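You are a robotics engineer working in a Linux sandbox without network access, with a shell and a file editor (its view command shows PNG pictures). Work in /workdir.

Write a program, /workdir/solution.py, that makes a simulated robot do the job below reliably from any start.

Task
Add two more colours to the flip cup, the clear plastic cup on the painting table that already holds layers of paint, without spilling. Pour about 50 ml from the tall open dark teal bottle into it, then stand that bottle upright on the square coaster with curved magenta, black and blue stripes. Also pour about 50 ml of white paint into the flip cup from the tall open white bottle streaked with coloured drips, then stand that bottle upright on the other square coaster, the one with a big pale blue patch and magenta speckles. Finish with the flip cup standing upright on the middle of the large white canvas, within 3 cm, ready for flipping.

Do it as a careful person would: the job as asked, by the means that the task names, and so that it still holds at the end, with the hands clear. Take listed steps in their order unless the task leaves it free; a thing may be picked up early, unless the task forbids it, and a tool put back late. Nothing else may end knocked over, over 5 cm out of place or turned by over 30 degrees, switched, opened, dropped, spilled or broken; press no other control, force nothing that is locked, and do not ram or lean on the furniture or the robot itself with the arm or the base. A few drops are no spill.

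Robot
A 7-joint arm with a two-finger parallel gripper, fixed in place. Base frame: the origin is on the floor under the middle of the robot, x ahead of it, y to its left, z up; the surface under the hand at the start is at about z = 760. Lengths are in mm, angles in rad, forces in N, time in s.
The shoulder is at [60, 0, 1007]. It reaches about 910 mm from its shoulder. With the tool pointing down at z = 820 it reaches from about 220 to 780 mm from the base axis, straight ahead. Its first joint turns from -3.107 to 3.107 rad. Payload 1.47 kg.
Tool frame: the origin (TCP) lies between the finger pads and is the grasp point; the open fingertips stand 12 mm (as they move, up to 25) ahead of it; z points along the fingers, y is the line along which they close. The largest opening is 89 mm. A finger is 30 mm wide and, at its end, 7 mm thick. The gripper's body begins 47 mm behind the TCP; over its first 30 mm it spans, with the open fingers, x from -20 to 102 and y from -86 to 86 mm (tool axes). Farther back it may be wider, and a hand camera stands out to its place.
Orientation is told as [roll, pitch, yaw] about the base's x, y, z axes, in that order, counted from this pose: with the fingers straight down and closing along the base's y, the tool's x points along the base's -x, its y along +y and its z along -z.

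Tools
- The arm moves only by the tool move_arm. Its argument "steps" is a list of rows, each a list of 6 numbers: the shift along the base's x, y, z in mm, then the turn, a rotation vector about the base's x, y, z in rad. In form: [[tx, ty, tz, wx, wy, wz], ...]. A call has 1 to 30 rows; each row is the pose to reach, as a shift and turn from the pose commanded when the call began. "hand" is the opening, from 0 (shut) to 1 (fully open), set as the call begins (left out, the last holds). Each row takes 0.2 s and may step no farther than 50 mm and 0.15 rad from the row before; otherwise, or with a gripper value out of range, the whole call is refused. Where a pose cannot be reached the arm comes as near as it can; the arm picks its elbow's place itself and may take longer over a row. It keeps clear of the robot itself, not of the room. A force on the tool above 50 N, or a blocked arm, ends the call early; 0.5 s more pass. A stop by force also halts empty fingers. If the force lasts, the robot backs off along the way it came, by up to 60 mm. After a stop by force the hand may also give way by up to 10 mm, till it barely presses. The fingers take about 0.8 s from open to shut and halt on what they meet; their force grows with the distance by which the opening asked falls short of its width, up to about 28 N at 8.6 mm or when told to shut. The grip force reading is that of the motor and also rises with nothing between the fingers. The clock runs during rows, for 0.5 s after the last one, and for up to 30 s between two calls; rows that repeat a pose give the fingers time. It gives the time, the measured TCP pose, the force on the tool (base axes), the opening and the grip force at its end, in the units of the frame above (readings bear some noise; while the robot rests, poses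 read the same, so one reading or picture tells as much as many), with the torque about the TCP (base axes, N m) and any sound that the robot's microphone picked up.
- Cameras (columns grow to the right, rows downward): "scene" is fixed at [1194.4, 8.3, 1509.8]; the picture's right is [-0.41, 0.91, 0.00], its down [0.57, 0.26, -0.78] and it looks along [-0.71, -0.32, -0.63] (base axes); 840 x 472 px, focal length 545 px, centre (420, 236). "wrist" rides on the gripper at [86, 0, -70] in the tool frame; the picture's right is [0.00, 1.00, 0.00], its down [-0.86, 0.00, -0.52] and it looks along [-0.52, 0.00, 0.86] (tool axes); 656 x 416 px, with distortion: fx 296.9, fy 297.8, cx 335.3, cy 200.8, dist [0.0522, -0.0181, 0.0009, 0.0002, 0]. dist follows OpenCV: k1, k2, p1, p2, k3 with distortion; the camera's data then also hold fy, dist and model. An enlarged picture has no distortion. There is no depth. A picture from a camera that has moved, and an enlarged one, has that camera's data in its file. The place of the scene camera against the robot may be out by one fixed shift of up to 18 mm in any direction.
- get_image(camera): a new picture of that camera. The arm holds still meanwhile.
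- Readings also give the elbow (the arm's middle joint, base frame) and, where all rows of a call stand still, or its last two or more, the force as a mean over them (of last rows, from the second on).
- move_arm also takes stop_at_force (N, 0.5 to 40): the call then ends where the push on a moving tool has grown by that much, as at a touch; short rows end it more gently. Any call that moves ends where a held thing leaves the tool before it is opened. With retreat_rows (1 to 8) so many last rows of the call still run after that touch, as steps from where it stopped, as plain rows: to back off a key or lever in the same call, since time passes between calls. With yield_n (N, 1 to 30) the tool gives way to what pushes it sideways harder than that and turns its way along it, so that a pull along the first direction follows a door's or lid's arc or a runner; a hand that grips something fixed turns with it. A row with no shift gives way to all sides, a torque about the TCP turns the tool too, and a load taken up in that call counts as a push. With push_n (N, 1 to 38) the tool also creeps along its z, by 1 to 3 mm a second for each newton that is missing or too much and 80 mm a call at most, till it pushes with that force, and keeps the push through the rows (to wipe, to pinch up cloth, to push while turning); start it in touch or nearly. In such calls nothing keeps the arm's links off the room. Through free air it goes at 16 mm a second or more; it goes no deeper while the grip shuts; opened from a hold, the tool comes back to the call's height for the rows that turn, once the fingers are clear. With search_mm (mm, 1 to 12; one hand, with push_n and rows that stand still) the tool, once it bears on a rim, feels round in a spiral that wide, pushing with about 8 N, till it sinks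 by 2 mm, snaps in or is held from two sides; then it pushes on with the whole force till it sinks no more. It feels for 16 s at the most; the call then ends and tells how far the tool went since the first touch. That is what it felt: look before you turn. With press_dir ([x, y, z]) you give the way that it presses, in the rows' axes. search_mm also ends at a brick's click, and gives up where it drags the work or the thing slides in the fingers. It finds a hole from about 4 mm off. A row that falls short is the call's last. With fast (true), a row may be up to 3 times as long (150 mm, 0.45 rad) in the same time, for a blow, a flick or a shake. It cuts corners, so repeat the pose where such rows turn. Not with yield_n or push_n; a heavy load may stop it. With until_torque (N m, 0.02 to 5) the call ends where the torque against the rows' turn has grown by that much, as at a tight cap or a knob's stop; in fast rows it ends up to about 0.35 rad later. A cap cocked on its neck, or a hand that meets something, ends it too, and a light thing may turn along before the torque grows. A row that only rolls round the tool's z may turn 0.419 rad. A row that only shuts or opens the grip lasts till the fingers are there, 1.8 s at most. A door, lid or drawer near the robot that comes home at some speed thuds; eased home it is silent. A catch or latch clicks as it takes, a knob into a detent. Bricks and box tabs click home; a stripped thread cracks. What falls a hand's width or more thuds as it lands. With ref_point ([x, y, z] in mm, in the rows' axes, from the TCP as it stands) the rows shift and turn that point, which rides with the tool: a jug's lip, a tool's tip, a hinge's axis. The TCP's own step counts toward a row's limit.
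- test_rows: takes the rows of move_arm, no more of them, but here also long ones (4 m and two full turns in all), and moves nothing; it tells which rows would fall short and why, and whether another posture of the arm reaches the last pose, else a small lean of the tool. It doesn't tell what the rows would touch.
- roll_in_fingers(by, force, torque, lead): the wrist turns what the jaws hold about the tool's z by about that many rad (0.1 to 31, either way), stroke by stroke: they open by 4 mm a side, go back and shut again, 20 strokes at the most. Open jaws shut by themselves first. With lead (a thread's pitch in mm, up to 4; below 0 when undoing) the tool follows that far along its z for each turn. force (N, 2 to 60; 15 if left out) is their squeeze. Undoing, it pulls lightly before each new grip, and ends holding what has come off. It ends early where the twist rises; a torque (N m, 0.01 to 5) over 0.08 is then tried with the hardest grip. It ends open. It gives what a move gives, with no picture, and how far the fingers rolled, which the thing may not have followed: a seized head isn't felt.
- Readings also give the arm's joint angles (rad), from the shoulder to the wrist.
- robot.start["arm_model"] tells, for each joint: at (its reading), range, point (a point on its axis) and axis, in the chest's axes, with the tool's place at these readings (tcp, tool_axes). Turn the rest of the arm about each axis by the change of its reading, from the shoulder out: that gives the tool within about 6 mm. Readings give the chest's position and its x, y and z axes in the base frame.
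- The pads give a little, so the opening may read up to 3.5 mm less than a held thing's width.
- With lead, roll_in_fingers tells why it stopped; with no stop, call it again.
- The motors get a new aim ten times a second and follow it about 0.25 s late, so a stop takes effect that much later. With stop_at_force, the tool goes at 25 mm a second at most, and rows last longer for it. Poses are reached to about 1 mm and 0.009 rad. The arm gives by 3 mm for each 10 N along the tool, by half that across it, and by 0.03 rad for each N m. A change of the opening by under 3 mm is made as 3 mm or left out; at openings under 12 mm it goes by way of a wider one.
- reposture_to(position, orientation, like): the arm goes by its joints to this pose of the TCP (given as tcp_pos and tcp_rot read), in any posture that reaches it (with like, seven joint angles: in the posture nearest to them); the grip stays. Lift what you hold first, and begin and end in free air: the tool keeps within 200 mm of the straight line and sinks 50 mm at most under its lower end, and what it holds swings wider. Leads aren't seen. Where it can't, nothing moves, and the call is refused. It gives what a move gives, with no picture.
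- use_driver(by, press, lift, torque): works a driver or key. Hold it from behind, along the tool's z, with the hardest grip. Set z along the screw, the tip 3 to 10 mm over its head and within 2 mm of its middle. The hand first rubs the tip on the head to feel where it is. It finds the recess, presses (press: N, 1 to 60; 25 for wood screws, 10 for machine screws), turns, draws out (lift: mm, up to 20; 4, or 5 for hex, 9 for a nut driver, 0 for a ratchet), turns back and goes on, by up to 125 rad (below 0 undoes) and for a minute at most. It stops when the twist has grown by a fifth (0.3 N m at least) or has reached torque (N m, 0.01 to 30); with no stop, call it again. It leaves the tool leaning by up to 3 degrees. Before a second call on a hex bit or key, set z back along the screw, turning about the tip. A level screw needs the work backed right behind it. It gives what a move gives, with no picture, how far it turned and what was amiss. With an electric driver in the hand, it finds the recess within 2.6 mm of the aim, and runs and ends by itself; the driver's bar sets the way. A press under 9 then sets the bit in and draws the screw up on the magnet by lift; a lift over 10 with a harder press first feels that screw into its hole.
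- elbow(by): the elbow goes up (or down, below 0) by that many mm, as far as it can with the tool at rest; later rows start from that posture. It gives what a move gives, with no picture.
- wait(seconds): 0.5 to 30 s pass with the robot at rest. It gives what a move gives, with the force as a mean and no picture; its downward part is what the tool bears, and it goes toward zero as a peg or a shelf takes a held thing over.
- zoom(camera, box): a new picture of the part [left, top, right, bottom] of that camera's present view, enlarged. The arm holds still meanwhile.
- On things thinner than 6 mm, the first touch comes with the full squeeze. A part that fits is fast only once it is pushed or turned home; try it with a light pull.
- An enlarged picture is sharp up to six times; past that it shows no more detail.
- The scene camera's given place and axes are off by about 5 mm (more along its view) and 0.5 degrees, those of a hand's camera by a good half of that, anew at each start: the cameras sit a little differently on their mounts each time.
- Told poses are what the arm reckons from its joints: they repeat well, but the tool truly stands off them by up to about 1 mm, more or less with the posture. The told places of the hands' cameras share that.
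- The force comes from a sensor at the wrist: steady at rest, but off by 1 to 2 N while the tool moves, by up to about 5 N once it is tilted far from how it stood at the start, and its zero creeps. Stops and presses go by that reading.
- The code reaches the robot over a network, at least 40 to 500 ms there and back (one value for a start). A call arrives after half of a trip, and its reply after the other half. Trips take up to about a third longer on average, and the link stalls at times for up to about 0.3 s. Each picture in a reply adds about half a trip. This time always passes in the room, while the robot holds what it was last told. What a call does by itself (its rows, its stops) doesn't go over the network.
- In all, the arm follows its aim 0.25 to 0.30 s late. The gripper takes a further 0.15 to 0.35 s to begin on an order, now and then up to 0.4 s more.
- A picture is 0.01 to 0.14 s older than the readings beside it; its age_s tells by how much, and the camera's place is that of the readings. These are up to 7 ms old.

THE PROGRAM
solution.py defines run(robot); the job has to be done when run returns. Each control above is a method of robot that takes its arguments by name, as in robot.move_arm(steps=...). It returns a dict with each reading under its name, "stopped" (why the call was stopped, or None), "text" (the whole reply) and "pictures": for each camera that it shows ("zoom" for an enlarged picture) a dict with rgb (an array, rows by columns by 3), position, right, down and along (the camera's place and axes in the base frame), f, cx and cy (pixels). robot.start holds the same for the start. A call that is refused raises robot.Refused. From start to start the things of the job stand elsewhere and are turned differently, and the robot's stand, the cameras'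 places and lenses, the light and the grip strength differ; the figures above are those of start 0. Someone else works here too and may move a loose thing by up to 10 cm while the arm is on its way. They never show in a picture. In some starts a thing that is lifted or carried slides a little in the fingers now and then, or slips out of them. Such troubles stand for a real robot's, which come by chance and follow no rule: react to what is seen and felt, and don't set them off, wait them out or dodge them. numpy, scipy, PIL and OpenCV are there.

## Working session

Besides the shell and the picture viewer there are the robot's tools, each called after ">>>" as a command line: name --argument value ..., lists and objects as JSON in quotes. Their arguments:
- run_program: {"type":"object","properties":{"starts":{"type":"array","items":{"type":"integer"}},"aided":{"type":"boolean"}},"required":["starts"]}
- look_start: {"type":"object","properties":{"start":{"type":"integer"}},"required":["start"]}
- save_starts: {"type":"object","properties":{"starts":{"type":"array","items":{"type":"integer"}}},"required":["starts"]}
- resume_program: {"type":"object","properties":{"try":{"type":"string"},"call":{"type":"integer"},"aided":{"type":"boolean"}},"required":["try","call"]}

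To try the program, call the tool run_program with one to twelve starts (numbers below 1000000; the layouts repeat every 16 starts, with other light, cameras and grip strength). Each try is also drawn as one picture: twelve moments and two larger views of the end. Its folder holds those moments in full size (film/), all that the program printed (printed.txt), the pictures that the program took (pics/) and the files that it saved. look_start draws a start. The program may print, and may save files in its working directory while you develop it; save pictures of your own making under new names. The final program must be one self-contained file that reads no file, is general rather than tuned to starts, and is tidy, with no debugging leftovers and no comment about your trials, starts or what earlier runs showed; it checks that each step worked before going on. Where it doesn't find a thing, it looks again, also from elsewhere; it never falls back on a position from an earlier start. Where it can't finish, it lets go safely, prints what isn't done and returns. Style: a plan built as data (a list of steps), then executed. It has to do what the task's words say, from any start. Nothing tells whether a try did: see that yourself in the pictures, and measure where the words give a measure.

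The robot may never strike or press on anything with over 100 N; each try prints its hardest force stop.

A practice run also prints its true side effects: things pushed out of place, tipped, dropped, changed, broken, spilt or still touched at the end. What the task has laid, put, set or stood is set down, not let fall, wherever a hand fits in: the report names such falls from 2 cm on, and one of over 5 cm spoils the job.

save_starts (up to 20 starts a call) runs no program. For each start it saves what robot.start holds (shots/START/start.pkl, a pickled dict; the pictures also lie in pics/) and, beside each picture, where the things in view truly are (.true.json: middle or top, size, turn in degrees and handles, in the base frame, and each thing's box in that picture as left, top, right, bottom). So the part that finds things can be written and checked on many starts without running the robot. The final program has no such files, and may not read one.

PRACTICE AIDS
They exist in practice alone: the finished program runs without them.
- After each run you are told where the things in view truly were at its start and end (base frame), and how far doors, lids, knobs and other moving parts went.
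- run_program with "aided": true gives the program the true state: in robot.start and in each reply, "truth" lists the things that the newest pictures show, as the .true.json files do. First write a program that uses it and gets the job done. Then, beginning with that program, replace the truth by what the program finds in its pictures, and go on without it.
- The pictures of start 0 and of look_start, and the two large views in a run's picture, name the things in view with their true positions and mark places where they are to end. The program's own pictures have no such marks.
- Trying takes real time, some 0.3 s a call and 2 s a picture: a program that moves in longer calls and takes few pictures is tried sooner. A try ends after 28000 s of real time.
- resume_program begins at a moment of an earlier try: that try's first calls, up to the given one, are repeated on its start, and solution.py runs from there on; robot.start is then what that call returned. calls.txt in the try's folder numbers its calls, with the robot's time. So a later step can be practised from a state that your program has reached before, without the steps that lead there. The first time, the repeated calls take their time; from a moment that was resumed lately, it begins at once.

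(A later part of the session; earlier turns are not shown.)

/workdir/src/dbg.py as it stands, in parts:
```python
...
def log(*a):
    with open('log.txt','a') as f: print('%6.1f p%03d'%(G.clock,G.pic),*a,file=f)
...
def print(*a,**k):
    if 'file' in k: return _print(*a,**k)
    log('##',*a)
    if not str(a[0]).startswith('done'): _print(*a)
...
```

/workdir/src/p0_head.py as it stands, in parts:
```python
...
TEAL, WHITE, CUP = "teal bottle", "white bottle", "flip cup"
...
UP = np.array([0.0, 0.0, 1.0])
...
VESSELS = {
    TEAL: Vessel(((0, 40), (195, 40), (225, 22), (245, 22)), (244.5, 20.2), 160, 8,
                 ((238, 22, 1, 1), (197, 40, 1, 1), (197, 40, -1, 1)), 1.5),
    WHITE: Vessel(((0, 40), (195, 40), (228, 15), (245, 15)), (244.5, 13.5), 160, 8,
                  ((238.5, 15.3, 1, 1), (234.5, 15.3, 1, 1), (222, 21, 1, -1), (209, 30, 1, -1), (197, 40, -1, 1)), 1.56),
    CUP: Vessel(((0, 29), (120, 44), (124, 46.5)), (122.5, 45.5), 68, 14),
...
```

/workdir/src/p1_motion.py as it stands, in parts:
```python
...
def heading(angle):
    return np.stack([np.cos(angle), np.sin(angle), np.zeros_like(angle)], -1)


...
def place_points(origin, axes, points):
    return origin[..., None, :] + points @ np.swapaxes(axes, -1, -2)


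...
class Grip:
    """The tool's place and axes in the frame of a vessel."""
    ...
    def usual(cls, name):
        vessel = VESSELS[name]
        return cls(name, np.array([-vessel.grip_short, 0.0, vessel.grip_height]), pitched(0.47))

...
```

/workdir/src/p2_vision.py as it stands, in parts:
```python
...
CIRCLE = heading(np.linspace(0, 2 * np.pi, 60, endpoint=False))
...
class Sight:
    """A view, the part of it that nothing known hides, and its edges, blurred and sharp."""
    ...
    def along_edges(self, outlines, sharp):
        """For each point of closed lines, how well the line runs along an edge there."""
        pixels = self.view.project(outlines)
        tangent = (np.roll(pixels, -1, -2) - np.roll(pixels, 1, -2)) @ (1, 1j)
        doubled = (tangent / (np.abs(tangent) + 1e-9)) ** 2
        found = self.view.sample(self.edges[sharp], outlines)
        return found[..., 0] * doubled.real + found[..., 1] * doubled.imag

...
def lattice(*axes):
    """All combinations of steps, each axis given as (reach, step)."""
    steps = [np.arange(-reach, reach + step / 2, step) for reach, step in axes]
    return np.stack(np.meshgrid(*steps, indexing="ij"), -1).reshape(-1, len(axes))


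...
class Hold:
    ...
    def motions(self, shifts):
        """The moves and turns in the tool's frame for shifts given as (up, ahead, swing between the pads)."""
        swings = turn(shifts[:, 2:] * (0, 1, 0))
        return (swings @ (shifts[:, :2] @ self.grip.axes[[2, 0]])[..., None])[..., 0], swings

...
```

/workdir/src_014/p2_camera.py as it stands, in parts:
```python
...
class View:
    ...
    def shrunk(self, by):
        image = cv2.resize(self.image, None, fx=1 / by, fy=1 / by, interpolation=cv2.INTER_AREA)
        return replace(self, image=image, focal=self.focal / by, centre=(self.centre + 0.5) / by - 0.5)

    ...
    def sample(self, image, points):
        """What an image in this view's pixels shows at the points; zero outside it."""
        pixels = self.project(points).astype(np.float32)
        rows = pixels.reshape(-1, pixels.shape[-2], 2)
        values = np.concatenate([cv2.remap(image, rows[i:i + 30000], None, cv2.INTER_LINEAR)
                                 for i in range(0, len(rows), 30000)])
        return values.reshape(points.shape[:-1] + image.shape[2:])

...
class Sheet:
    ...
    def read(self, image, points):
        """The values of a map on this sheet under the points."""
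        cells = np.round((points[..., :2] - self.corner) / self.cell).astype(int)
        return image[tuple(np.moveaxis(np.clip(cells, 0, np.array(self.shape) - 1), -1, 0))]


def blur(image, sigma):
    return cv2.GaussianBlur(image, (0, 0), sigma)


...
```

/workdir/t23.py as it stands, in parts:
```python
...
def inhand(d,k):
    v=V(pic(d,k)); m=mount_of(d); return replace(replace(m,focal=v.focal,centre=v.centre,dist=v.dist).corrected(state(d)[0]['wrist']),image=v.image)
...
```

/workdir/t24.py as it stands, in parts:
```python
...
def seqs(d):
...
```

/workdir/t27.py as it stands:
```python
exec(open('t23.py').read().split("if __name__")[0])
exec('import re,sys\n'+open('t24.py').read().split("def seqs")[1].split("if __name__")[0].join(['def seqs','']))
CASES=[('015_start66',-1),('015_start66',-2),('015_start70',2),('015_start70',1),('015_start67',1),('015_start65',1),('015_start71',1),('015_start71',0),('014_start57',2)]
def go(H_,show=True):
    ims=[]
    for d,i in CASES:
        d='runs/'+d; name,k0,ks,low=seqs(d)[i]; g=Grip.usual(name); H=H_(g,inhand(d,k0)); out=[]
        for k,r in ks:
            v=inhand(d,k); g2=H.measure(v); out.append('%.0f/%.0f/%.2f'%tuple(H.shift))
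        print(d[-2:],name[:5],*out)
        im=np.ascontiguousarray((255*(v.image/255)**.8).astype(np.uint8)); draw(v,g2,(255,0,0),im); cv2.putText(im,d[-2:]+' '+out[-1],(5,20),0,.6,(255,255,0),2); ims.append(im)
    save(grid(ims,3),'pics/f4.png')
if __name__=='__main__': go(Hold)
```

View /workdir/pics/f4.png

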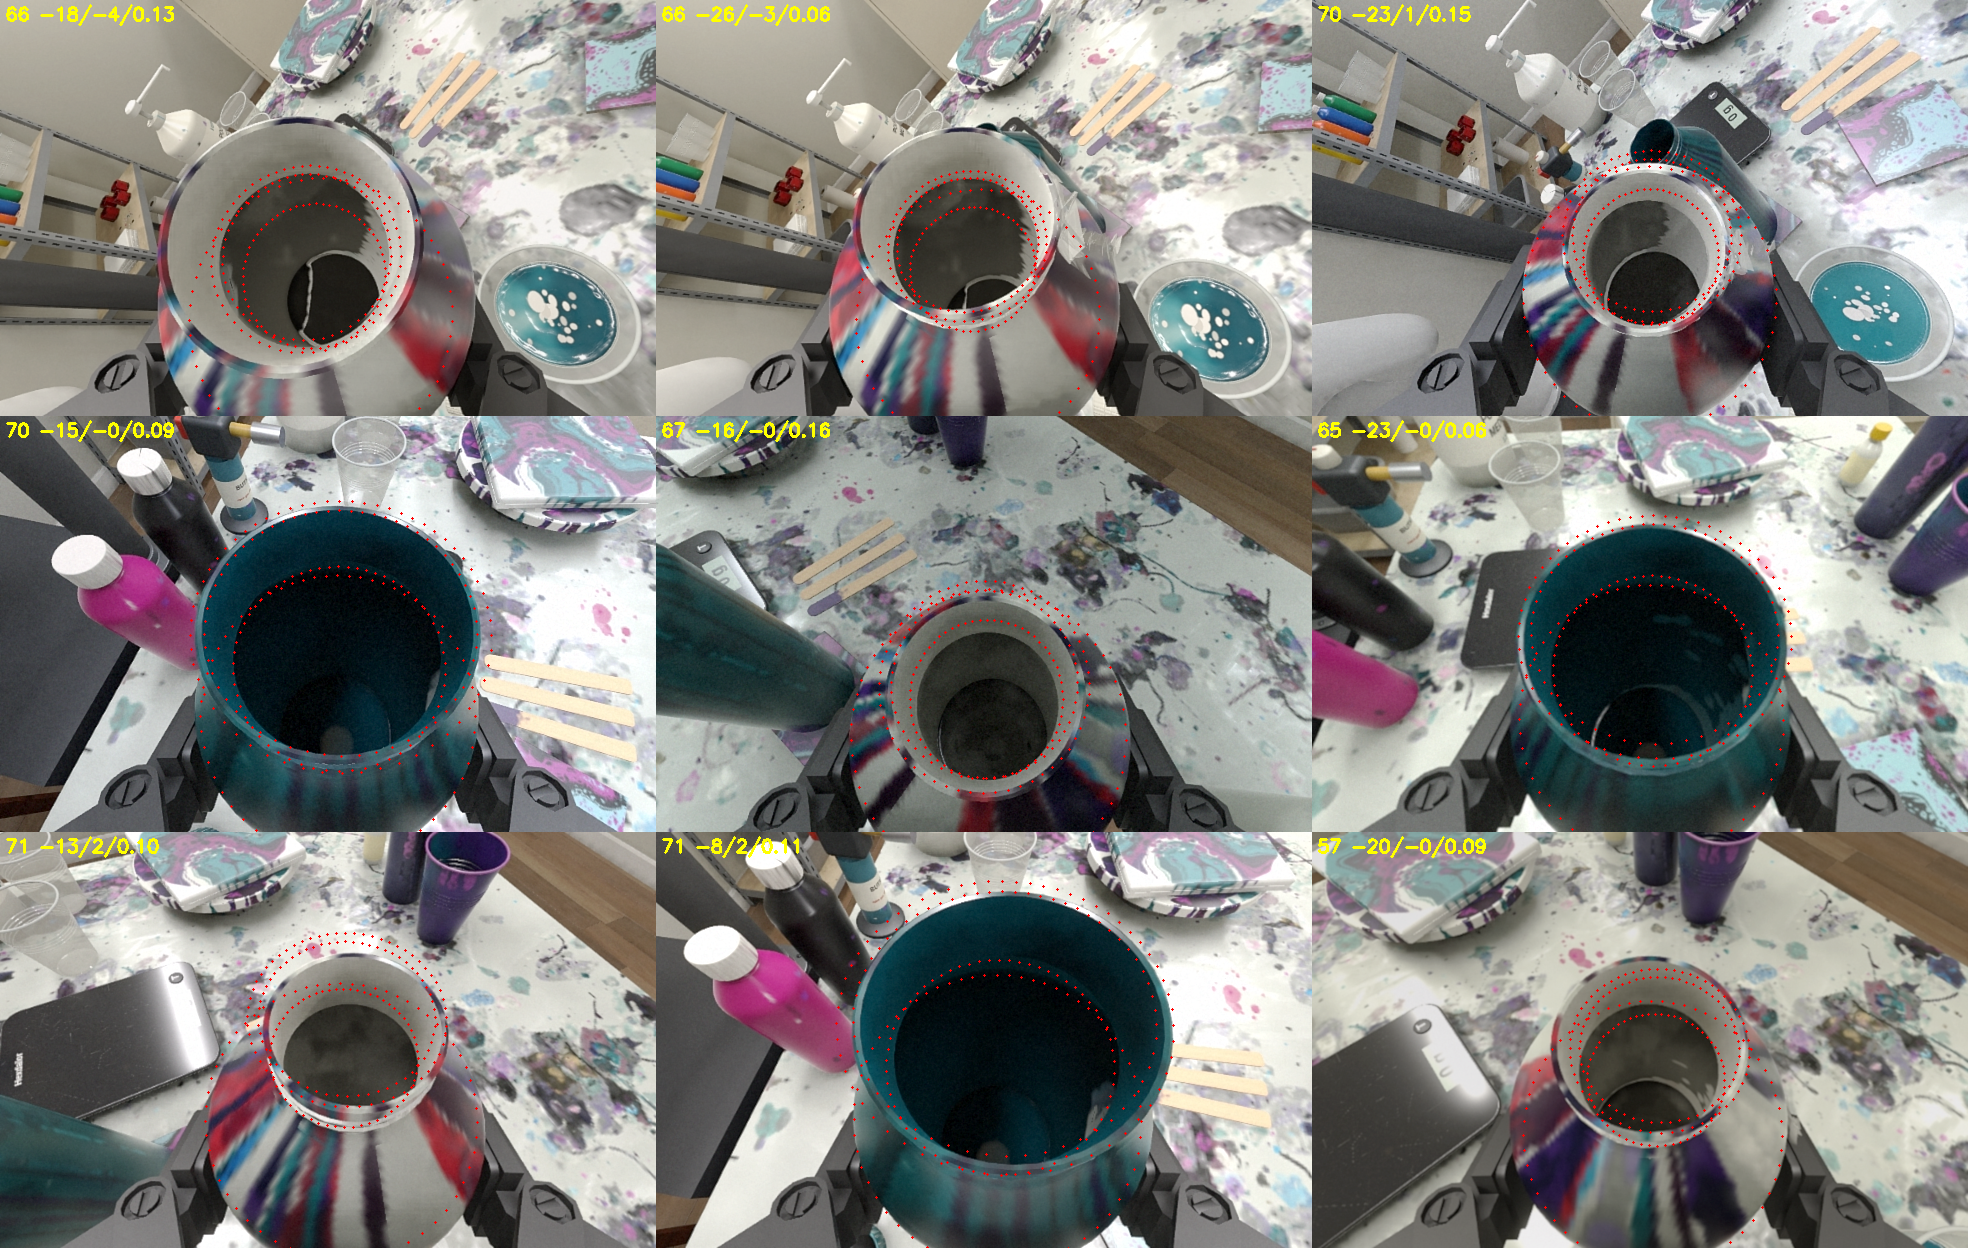

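```bash
cd /workdir; sed -n '/^class View/,/^class Sheet/p' src/p2_camera.py | head -70; cat > t30.py <<'E'
exec(open('t27.py').read().split("if __name__=='__main__': go")[0])
RINGS={TEAL:[(245,21.5,0),(245,19,0),(225,19,1)],WHITE:[(245,14.6,0),(245,12.4,0),(228,12.4,1)],CUP:[(124,46,0),(123,44,0)]}
FAR=heading(np.linspace(-1.5,1.5,60))
class H3(Hold):
    S=2; W=(0.002,0.02,0.1)
    def __init__(self, grip, view):
        vessel = VESSELS[grip.name]
        self.rings=(np.array([r*(FAR if far else CIRCLE)+h*UP for h,r,far in RINGS[grip.name]])-grip.offset)@grip.axes
        sight = Sight(view.shrunk(self.S)); best=np.zeros(3)
        for sharp,step in ((False,(5,1)),(True,(1,.25))):
            tries=best+lattice(step,step,step); sc=sight.along_edges((tries[:,None,None]+self.rings).reshape(-1,60,3),sharp).reshape(len(tries),-1).mean(1); best=tries[sc.argmax()]
        print('   start',best,'%.2f'%sc.max())
        self.base=best; self.grip=grip; self.lever, self.shift = vessel.height - grip.offset[2], np.zeros(3)
    def measure(self, view):
        sight, best = Sight(view.shrunk(self.S)), self.shift - (10, 0, 0)
        for sharp, steps in enumerate((((18, 1.5), (0, 1), (0.32, 0.01)), ((2, 0.5), (0, 0.5), (0.02, 0.004)))):
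            tries = best + lattice(*steps)
            pts=place_points(*self.motions(tries), self.rings.reshape(-1,3))+self.base
            scores = sight.along_edges(pts.reshape(-1,60,3),sharp).reshape(len(tries),-1).mean(1)
            i=(scores - np.abs(tries - self.shift) @ self.W).argmax(); best = tries[i]
        (move,), (swing,) = self.motions(best[None])
        self.shift, axes = best.copy(), self.grip.axes @ swing.T; self.score=scores[i]; print('%.2f'%self.score,end=' ')
        return Grip(self.grip.name, self.grip.offset - axes @ (move+self.base), axes)
if __name__=='__main__': go(H3)
E
time python t30.py
```

```text
class View:
    """A picture with its camera: axes holds the picture's right, down and along as columns."""
    image: np.ndarray
    position: np.ndarray
    axes: np.ndarray
    focal: np.ndarray
    centre: np.ndarray
    dist: np.ndarray

    @classmethod
    def of(cls, picture):
        axes = Rotation.from_matrix(np.column_stack([picture[k] for k in ("right", "down", "along")])).as_matrix()
        return cls(np.asarray(picture["rgb"], np.float32), np.array(picture["position"], float), axes,
                   np.array([picture["f"], picture.get("fy", picture["f"])]),
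                   np.array([picture["cx"], picture["cy"]]) - 0.5, np.array(picture.get("dist", np.zeros(5))))

    def corrected(self, error):
        """The view with its mount's error, a shift and a turn in the camera's own axes, taken out."""
        return replace(self, position=self.position + self.axes @ error[:3], axes=self.axes @ turn(error[3:] / 500))

    def within(self, origin, axes):
        """The view told in another frame."""
        return replace(self, position=(self.position - origin) @ axes, axes=axes.T @ self.axes)

    def shrunk(self, by):
        image = cv2.resize(self.image, None, fx=1 / by, fy=1 / by, interpolation=cv2.INTER_AREA)
        return replace(self, image=image, focal=self.focal / by, centre=(self.centre + 0.5) / by - 0.5)

    def project(self, points):
        local = (points - self.position) @ self.axes
        depth = np.maximum(local[..., 2], 1e-3)
        x, y = np.clip(local[..., 0] / depth, -1.6, 1.6), np.clip(local[..., 1] / depth, -1.6, 1.6)
        k1, k2, p1, p2, k3 = self.dist
        r2 = x * x + y * y
        k = 1 + r2 * (k1 + r2 * (k2 + r2 * k3))
        return np.stack([x * k + 2 * p1 * x * y + p2 * (r2 + 2 * x * x),
                         y * k + 2 * p2 * x * y + p1 * (r2 + 2 * y * y)], -1) * self.focal + self.centre

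    def sample(self, image, points):
        """What an image in this view's pixels shows at the points; zero outside it."""
        pixels = self.project(points).astype(np.float32)
        rows = pixels.reshape(-1, pixels.shape[-2], 2)
        values = np.concatenate([cv2.remap(image, rows[i:i + 30000], None, cv2.INTER_LINEAR)
                                 for i in range(0, len(rows), 30000)])
        return values.reshape(points.shape[:-1] + image.shape[2:])

    def hit(self, local_rays, height):
        rays = local_rays @ self.axes.T
        return self.position + rays * (height - self.position[2]) / rays[..., 2:]


@dataclass
class Sheet:
   start [ 0.25  0.   -1.75] 0.46
0.43 0.43 0.36 0.47 0.48 0.53 0.53 0.52 0.49 0.49 0.47 0.39 0.46 66 white 1/0/0.02 1/0/0.02 -2/0/0.03 -4/0/0.06 -8/0/0.10 -9/0/0.07 -6/0/0.11 -8/0/0.07 -5/0/0.13 -4/0/0.15 -5/0/0.13 -1/0/0.17 -2/0/0.16
   start [ 0.5  0.  -1. ] 0.44
0.45 0.45 0.35 0.51 0.45 0.48 0.44 0.56 0.52 0.48 0.50 0.48 0.47 0.50 0.48 66 white -0/0/-0.02 -0/0/-0.02 -6/0/-0.01 -6/0/0.04 -6/0/0.04 -6/0/0.04 -6/0/0.04 -11/0/0.10 -10/0/0.11 -13/0/0.06 -10/0/0.11 -12/0/0.08 -10/0/0.11 -10/0/0.10 -10/0/0.11
   start [-0.25 -0.5  -1.  ] 0.46
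0.40 0.43 0.46 0.42 0.45 0.44 0.37 0.48 0.51 0.46 0.49 70 white -0/0/-0.02 0/0/0.01 -6/0/0.05 -7/0/0.01 -5/0/0.05 -14/0/-0.23 -10/0/0.08 -16/0/0.10 -16/0/0.10 -26/0/0.16 -22/0/0.14
   start [-1.   -2.    0.25] 0.40
0.38 0.39 0.38 0.47 0.43 0.44 0.42 0.41 0.40 0.43 0.42 0.46 0.46 0.47 0.35 0.34 70 teal  0/0/0.02 0/0/0.02 0/0/0.00 -2/0/0.03 -2/0/0.03 -2/0/0.03 -2/0/0.03 -2/0/0.03 -10/0/-0.03 -7/0/0.06 -7/0/0.05 -7/0/0.06 -7/0/0.05 -10/0/-0.03 -12/0/0.09 -16/0/0.07
   start [-0.75  0.   -0.5 ] 0.45
0.42 0.42 0.41 0.42 0.39 0.31 0.27 0.48 0.34 0.41 0.37 0.44 0.35 0.43 0.48 0.45 0.48 0.54 0.49 0.52 67 white 0/0/0.00 0/0/0.00 1/0/0.03 0/0/0.00 0/0/0.01 -12/0/-0.05 -6/0/0.01 -0/0/-0.01 0/0/0.00 2/0/0.04 0/0/0.00 2/0/0.04 0/0/0.00 -7/0/0.13 -7/0/0.12 -12/0/0.15 -18/0/0.16 -16/0/0.17 -17/0/0.16 -18/0/0.14
   start [-1.5 -0.5 -2. ] 0.31
0.27 0.28 0.41 0.45 0.47 0.44 0.47 0.46 0.45 0.46 0.47 0.52 0.44 0.42 65 teal  -5/0/-0.02 -5/0/-0.02 -6/0/0.01 -5/0/0.02 -10/0/0.01 -17/0/0.02 -17/0/0.03 -17/0/0.02 -17/0/0.03 -17/0/0.03 -17/0/0.02 -17/0/0.02 -22/0/0.03 -24/0/0.07
   start [-2.25  2.    2.  ] 0.48
0.46 0.47 0.37 0.46 0.32 0.43 0.39 0.37 0.37 0.32 0.45 0.45 71 white 0/0/0.00 0/0/0.00 0/0/0.01 -5/0/0.01 -2/0/0.05 -4/0/0.03 -6/0/0.10 -8/0/0.07 -8/0/0.10 -8/0/0.10 -10/0/0.11 -10/0/0.11
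   start [-0.75  1.5  -2.5 ] 0.49
0.47 0.48 0.44 0.44 0.45 0.47 0.49 0.46 0.48 0.45 0.40 0.52 0.55 0.56 71 teal  -0/0/-0.03 -0/0/-0.03 -2/0/-0.02 -2/0/-0.02 -1/0/-0.01 -2/0/0.04 -4/0/0.01 -2/0/0.04 -4/0/0.01 -4/0/0.03 -10/0/-0.08 -12/0/-0.33 -10/0/-0.58 -10/0/-0.63
   start [-2.25 -2.    1.  ] 0.49
0.45 0.45 0.47 0.45 0.33 0.41 0.31 0.35 0.37 0.47 57 white 2/0/0.04 2/0/0.04 2/0/0.04 2/0/0.04 -2/0/0.03 -4/0/0.07 -6/0/0.11 -6/0/0.11 -7/0/0.11 -22/0/0.12
real	0m15.229s
user	0m13.469s
sys	0m2.189s
```

View /workdir/pics/f4.png

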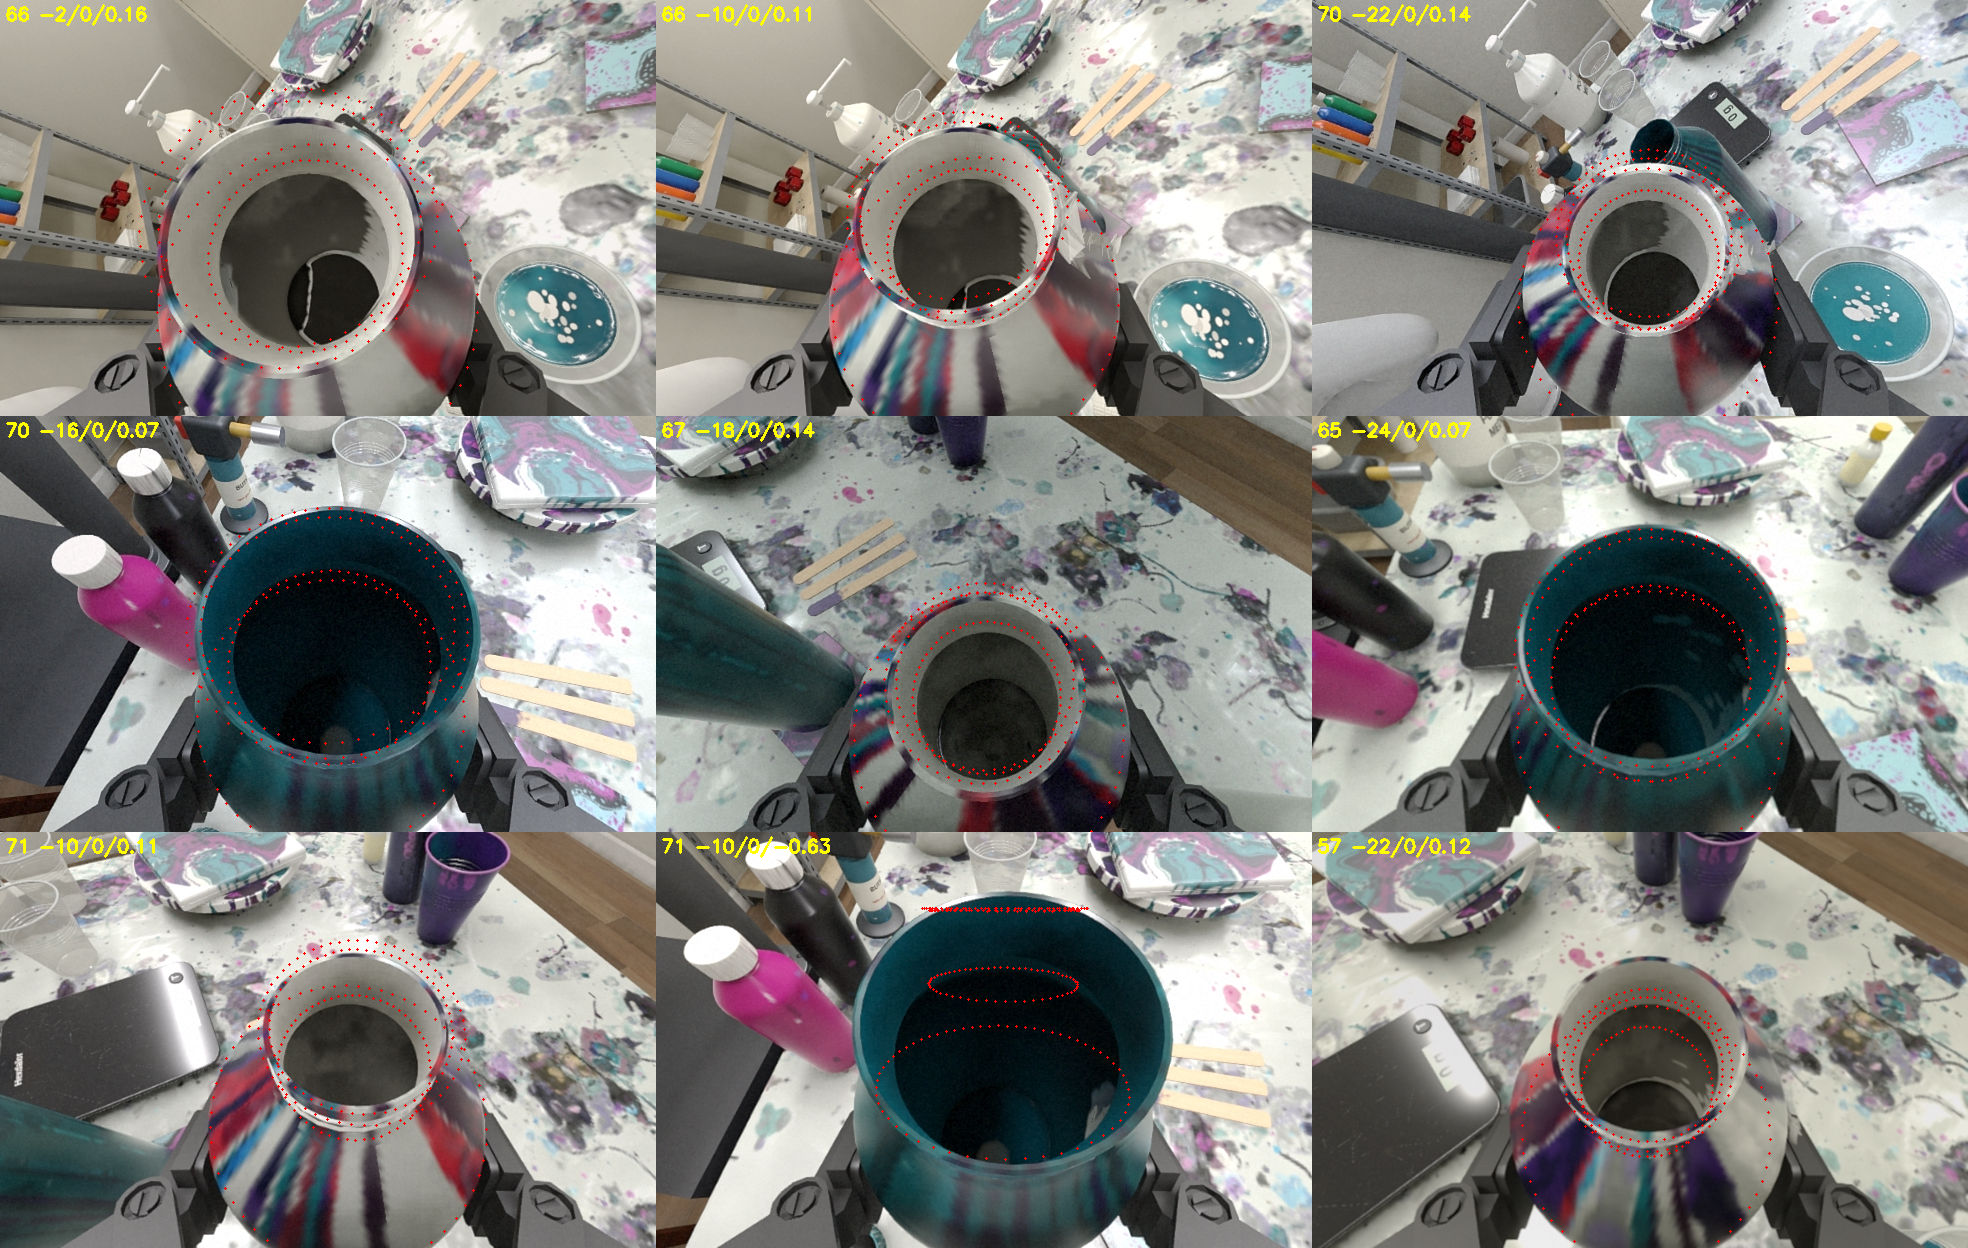

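```bash
cd /workdir; cat > t31.py <<'E'
exec(open('t27.py').read().split("if __name__=='__main__': go")[0])
FAR=heading(np.linspace(-1.5,1.5,60))
for name,R in ((WHITE,[(245,14.3,0),(245,12.4,0),(228,12,1)]),(TEAL,[(245,21.3,0),(245,19.4,0),(225,19,1)])):
    g=Grip.usual(name); S=[]
    for d in sorted(glob.glob('runs/015_*')):
        sq=[s for s in seqs(d) if s[0]==name][:2]
        for s in sq: S.append(Sight(inhand(d,s[1]).shrunk(2)))
    def rings(R): return (np.array([r*(FAR if far else CIRCLE)+h*UP for h,r,far in R])-g.offset)@g.axes
    for it in range(3):
        B=[]
        for s in S:
            best=np.zeros(3)
            for sharp,step in ((False,(4,1)),(True,(1,.25))):
                tries=best+lattice(step,step,step); sc=s.along_edges((tries[:,None,None]+rings(R)).reshape(-1,60,3),sharp).reshape(len(tries),-1).mean(1); best=tries[sc.argmax()]
            B.append(best)
        out=[]
        for h,r,far in R:
            C=[(h+(a if far else 0),r+b,far) for a in (np.arange(-4,4.1,.5) if far else [0]) for b in np.arange(-.6,.61,.1)]
            sc=np.mean([s.along_edges(rings(C)+b,True).mean(1) for s,b in zip(S,B)],0); out.append(C[sc.argmax()]); print(name,np.round(C[sc.argmax()],1),'%.2f'%sc.max(),end=' | ')
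        R=out; print(np.mean(B,0),np.std(B,0))
    for h in (245,):
        rs=np.arange(R[1][1]-2,R[0][1]+2,.4); print(rs); print(np.mean([s.along_edges(rings([(h,r,0) for r in rs])+b,True).mean(1) for s,b in zip(S,B)],0))
E
time python t31.py
```

```text
white bottle [245.   14.2   0. ] 0.59 | white bottle [245.   12.6   0. ] 0.38 | white bottle [230.5  12.4   1. ] 0.54 | [-0.68 -0.53  0.62] [0.89 1.04 1.26]
white bottle [245.   14.1   0. ] 0.58 | white bottle [245.   12.8   0. ] 0.47 | white bottle [230.5  12.6   1. ] 0.60 | [-0.38 -0.47 -0.55] [0.41 1.07 2.09]
white bottle [245.   14.1   0. ] 0.59 | white bottle [245.   12.9   0. ] 0.50 | white bottle [230.5  12.7   1. ] 0.61 | [-0.42 -0.35 -0.8 ] [0.39 0.85 1.81]
[10.9 11.3 11.7 12.1 12.5 12.9 13.3 13.7 14.1 14.5 14.9 15.3 15.7 16.1]
[0.18 0.2  0.24 0.3  0.42 0.5  0.37 0.43 0.59 0.41 0.28 0.21 0.1  0.03]
teal bottle [245.   20.7   0. ] 0.63 | teal bottle [245.   19.8   0. ] 0.71 | teal bottle [221.5  19.5   1. ] 0.24 | [-0.72 -0.3  -1.27] [0.42 1.13 0.9 ]
teal bottle [245.   20.1   0. ] 0.75 | teal bottle [245.   19.8   0. ] 0.81 | teal bottle [221.   19.9   1. ] 0.25 | [-0.53 -0.3  -1.15] [0.26 1.07 0.78]
teal bottle [245.  20.   0.] 0.83 | teal bottle [245.  20.   0.] 0.83 | teal bottle [220.   20.5   1. ] 0.26 | [-0.42 -0.23 -1.  ] [0.25 1.02 0.84]
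[18.  18.4 18.8 19.2 19.6 20.  20.4 20.8 21.2 21.6]
[0.15 0.2  0.29 0.42 0.73 0.83 0.7  0.68 0.57 0.31]
real	0m4.839s
user	0m4.066s
sys	0m1.091s
```

```bash
cd /workdir; cat > t32.py <<'E'
exec(open('t27.py').read().split("if __name__=='__main__': go")[0])
RINGS={TEAL:[(245,21.1),(245,19.9)],WHITE:[(245,14.1),(245,12.9),(230.5,12.7)],CUP:[(122.5,45.5)]}
class H4(Hold):
    S=3; W=(0.005,0.012,0.3); G=1.0
    def __init__(self, grip, view):
        vessel = VESSELS[grip.name]
        height, radius = vessel.rim
        self.rings=(np.array([r*CIRCLE+h*UP for h,r in RINGS[grip.name]])-grip.offset)@grip.axes
        sight = Sight(view.shrunk(self.S)); best=np.zeros(3)
        for sharp,step in ((False,(4,1)),(True,(1,.25))):
            tries=best+lattice(step,step,step); sc=sight.along_edges(tries[:,None,None]+self.rings,sharp).mean((1,2)); best=tries[sc.argmax()]
        self.base=best
        bands = [(radius + out) * CIRCLE + height * UP for out in np.arange(-2, 1.6, 0.7)]
        if grip.name != CUP:
            near_side = heading(np.pi + np.linspace(-1.2, 1.2, 24))
            bands += [vessel.radius(h) * near_side + h * UP for h in np.arange(height - 45, height, 2.5)]
        points = (np.concatenate(bands) - grip.offset) @ grip.axes
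        pattern = sight.view.sample(sight.edges[True], points[None]+best)[0]
        clearest = np.argsort(-np.linalg.norm(pattern, axis=1))[:360:2]
        self.grip, self.points, self.pattern = grip, points[clearest], pattern[clearest]
        self.lever, self.shift = height - grip.offset[2], np.zeros(3)
    def measure(self, view):
        sight, best = Sight(view.shrunk(self.S)), self.shift - (10, 0, 0)
        for sharp, steps in enumerate((((18, 1.5), (0, 1), (0.26, 0.01)), ((2, 0.5), (0, 0.5), (0.02, 0.004)))):
            tries = best + lattice(*steps); m=self.motions(tries)
            pts=place_points(*m, self.rings.reshape(-1,3))+self.base
            geo = sight.along_edges(pts.reshape(-1,60,3),sharp).reshape(len(tries),-1).mean(1)
            found = sight.view.sample(sight.edges[sharp], place_points(*m, self.points)+self.base)
            scores = self.G*geo+(found * self.pattern).sum((1, 2)) / (self.pattern ** 2).sum()
            i=(scores - np.abs(tries - self.shift) @ self.W).argmax(); best = tries[i]
        (move,), (swing,) = self.motions(best[None])
        self.shift, axes = best.copy(), self.grip.axes @ swing.T; self.score=scores[i]
        return Grip(self.grip.name, self.grip.offset - axes @ (move+self.base), axes)
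if __name__=='__main__': go(H4)
E
time python t32.py
```

```text
66 white 0/0/0.00 0/0/0.00 -4/0/0.03 -6/0/0.07 -9/0/0.11 -9/0/0.11 -8/0/0.11 -9/0/0.11 -22/0/0.15 -22/0/0.15 -22/0/0.15 -20/0/0.17 -20/0/0.17
66 white 0/0/0.00 0/0/0.00 -4/0/0.01 -7/0/0.05 -8/0/0.05 -7/0/0.05 -8/0/0.05 -26/0/0.12 -27/0/0.10 -27/0/0.12 -27/0/0.10 -27/0/0.12 -27/0/0.10 -27/0/0.12 -27/0/0.10
70 white 0/0/0.00 0/0/0.00 -9/0/0.02 -8/0/0.02 -9/0/0.03 -8/0/0.03 -13/0/0.05 -18/0/0.08 -20/0/0.08 -27/0/0.17 -40/0/0.17
70 teal  0/0/0.00 0/0/0.00 0/0/-0.00 -2/0/0.03 -2/0/0.03 -2/0/0.03 -2/0/0.03 -2/0/0.03 -7/0/0.09 -8/0/0.09 -8/0/0.09 -7/0/0.10 -7/0/0.09 -8/0/0.09 -15/0/0.11 -15/0/0.11
67 white 0/0/0.00 0/0/0.00 0/0/0.00 0/0/0.01 0/0/0.00 0/0/0.00 0/0/0.00 -0/0/0.00 0/0/0.00 0/0/0.01 0/0/0.01 0/0/0.01 0/0/0.01 -8/0/0.14 -9/0/0.13 -15/0/0.17 -17/0/0.18 -20/0/0.18 -20/0/0.17 -20/0/0.17
65 teal  0/0/0.00 0/0/0.00 -5/0/0.01 -5/0/0.02 -11/0/0.04 -18/0/0.06 -18/0/0.06 -18/0/0.06 -18/0/0.06 -18/0/0.06 -18/0/0.06 -18/0/0.06 -24/0/0.08 -24/0/0.08
71 white 0/0/0.00 0/0/0.00 -0/0/0.00 -4/0/0.02 -5/0/0.02 -4/0/0.02 -10/0/0.06 -9/0/0.06 -9/0/0.06 -12/0/0.04 -14/0/0.07 -14/0/0.07
71 teal  0/0/-0.00 0/0/-0.00 -1/0/-0.01 -1/0/-0.02 -1/0/-0.01 -2/0/0.08 -2/0/0.07 -2/0/0.08 -2/0/0.07 -2/0/0.07 -8/0/0.09 -8/0/0.08 -8/0/0.08 -8/0/0.08
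57 white 0/0/0.00 0/0/0.00 -0/0/-0.00 0/0/-0.00 -2/0/0.03 -6/0/0.07 -8/0/0.10 -14/0/0.09 -12/0/0.09 -27/0/0.07
real	0m16.391s
user	0m13.666s
sys	0m3.337s
```

View /workdir/pics/f4.png

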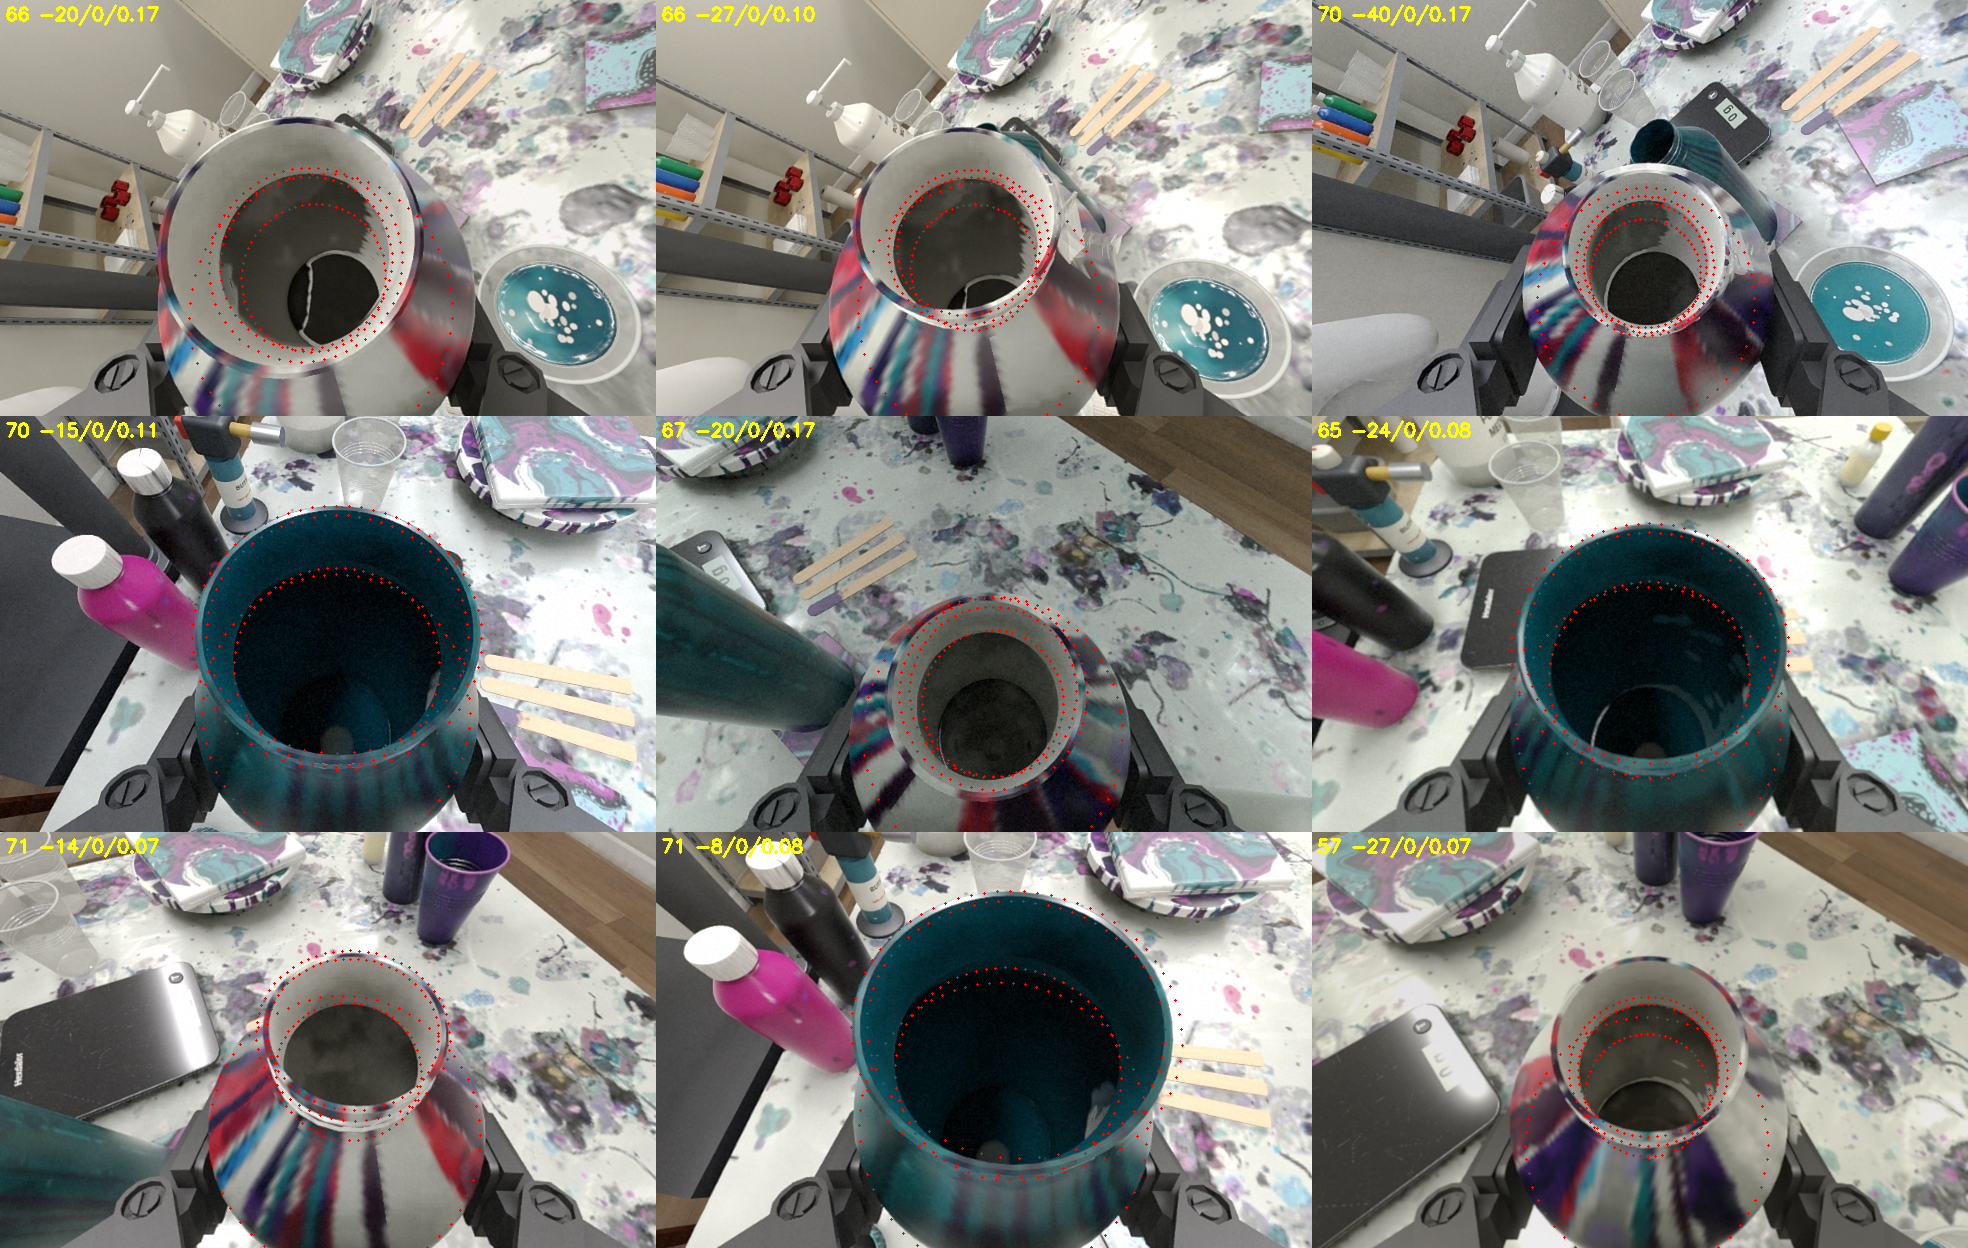

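```bash
cd /workdir; cat > t33.py <<'E'
exec(open('t27.py').read().split("if __name__=='__main__': go")[0])
def slopes(view,sigma):
    image = blur(np.log(view.image.mean(2) + 20), sigma)
    g = np.dstack([cv2.Sobel(image, cv2.CV_32F, *order, scale=sigma / 8) for order in ((1, 0), (0, 1))])
    return g/(np.linalg.norm(g,axis=2,keepdims=True)+0.02)
class H5(Hold):
    S=4; W=(0.005,0.012,0.3); AH=0
    def __init__(self, grip, view):
        vessel = VESSELS[grip.name]
        height, radius = vessel.rim
        parts = [[(radius + out) * CIRCLE + height * UP for out in np.arange(-2, 1.6, 0.7)]]
        if grip.name != CUP:
            far_side = heading(np.linspace(-1.5, 1.5, 24))
            parts += [[(radius - 0.7) * far_side + h * UP for h in np.arange(height - 25, height - 8, 1.0)],
                      [-vessel.radius(h) * far_side + h * UP for h in np.arange(height - 45, height, 2.5)]]
        view=view.shrunk(self.S); F=slopes(view,1.0); P=[];Q=[]
        for part,n in zip(parts,(160,100,160)):
            points = (np.concatenate(part) - grip.offset) @ grip.axes
            pattern = view.sample(F, points[None])[0]
            c = np.argsort(-np.linalg.norm(pattern, axis=1))[:n:2]; P.append(points[c]); Q.append(pattern[c])
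        self.grip, self.points, self.pattern = grip, np.concatenate(P), np.concatenate(Q)
        self.lever, self.shift = height - grip.offset[2], np.zeros(3)
    def measure(self, view):
        view, best = view.shrunk(self.S), self.shift - (10, 0, 0)
        for sigma, steps in zip((1.5,1.0),(((18, 1), (0, 1), (0.26, 0.01)), ((2, 0.5), (0, 0.5), (0.02, 0.004)))):
            tries = best + lattice(*steps); m=self.motions(tries)
            found = view.sample(slopes(view,sigma), place_points(*m, self.points))
            scores = (found * self.pattern).sum((1, 2)) / (self.pattern ** 2).sum()
            i=(scores - np.abs(tries - self.shift) @ self.W).argmax(); best = tries[i]
        (move,), (swing,) = self.motions(best[None])
        self.shift, axes = best.copy(), self.grip.axes @ swing.T; self.score=scores[i]; print('%.2f'%self.score,end=' ')
        return Grip(self.grip.name, self.grip.offset - axes @ move, axes)
if __name__=='__main__': go(H5)
E
time python t33.py
```

```text
0.97 0.97 0.66 0.66 0.61 0.58 0.59 0.56 0.49 0.41 0.48 0.24 0.39 66 white 0/0/0.00 0/0/0.00 -4/0/0.03 -6/0/0.07 -10/0/0.12 -10/0/0.12 -10/0/0.12 -10/0/0.12 -8/0/0.15 -8/0/0.15 -8/0/0.15 -4/0/0.17 -6/0/0.18
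0.99 0.99 0.64 0.44 0.46 0.43 0.46 0.36 0.49 0.34 0.51 0.34 0.51 0.35 0.49 66 white 0/0/0.00 0/0/0.00 -6/0/0.01 -8/0/0.09 -8/0/0.05 -8/0/0.09 -8/0/0.05 -12/0/0.13 -12/0/0.13 -12/0/0.13 -12/0/0.13 -13/0/0.13 -12/0/0.13 -13/0/0.13 -12/0/0.13
0.97 0.97 0.51 0.46 0.49 0.43 0.40 0.33 0.37 0.27 0.33 70 white 0/0/0.00 0/0/0.00 -10/0/0.02 -10/0/0.02 -10/0/0.02 -10/0/0.02 -12/0/0.06 -18/0/0.16 -21/0/0.09 -23/0/0.22 -26/0/0.16
0.96 0.97 0.76 0.67 0.65 0.65 0.61 0.64 0.52 0.58 0.51 0.59 0.51 0.61 0.61 0.59 70 teal  0/0/0.00 0/0/0.00 -0/0/-0.01 -2/0/0.02 -2/0/0.01 -2/0/0.02 -2/0/0.02 -2/0/0.02 -8/0/0.09 -8/0/0.08 -8/0/0.09 -8/0/0.08 -8/0/0.09 -8/0/0.06 -15/0/0.09 -15/0/0.09
0.99 0.99 0.71 0.71 0.76 0.88 0.64 0.54 0.54 0.44 0.54 0.46 0.53 0.20 0.43 0.28 0.37 0.43 0.31 0.32 67 white 0/0/0.00 0/0/0.00 0/0/0.00 -0/0/0.00 -0/0/0.00 0/0/0.00 -0/0/-0.00 1/0/0.01 -0/0/0.00 2/0/0.02 -0/0/-0.00 2/0/0.02 -0/0/0.00 6/0/0.07 -11/0/0.12 -18/0/0.15 -19/0/0.16 -18/0/0.16 -18/0/0.16 -18/0/0.16
0.94 0.94 0.58 0.69 0.55 0.54 0.60 0.54 0.59 0.55 0.59 0.61 0.66 0.64 65 teal  0/0/0.00 0/0/0.00 -6/0/-0.00 -4/0/0.02 -11/0/0.03 -16/0/0.06 -16/0/0.06 -16/0/0.06 -16/0/0.06 -16/0/0.06 -16/0/0.06 -18/0/0.06 -23/0/0.07 -23/0/0.07
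0.98 0.98 0.49 0.51 0.38 0.48 0.40 0.42 0.38 0.41 0.31 0.29 71 white 0/0/0.00 0/0/0.00 -2/0/-0.00 -6/0/0.01 -5/0/0.02 -6/0/0.02 -10/0/0.05 -11/0/0.05 -8/0/0.06 -10/0/0.06 -8/0/0.01 -7/0/0.01
0.99 0.99 0.82 0.72 0.80 0.66 0.65 0.62 0.65 0.63 0.67 0.67 0.67 0.66 71 teal  0/0/0.00 0/0/0.00 -1/0/-0.01 -1/0/-0.01 -1/0/-0.02 -4/0/-0.02 -2/0/0.08 -2/0/0.08 -2/0/0.08 -2/0/0.07 -8/0/0.08 -8/0/0.08 -8/0/0.08 -8/0/0.08
0.95 0.95 0.70 0.60 0.37 0.30 0.26 0.35 0.40 0.40 57 white -0/0/-0.00 -0/0/-0.00 -0/0/-0.01 -0/0/-0.01 -2/0/0.01 -7/0/-0.01 -8/0/0.01 -9/0/0.11 -10/0/-0.02 -8/0/-0.02
real	0m11.095s
user	0m8.582s
sys	0m2.949s
```

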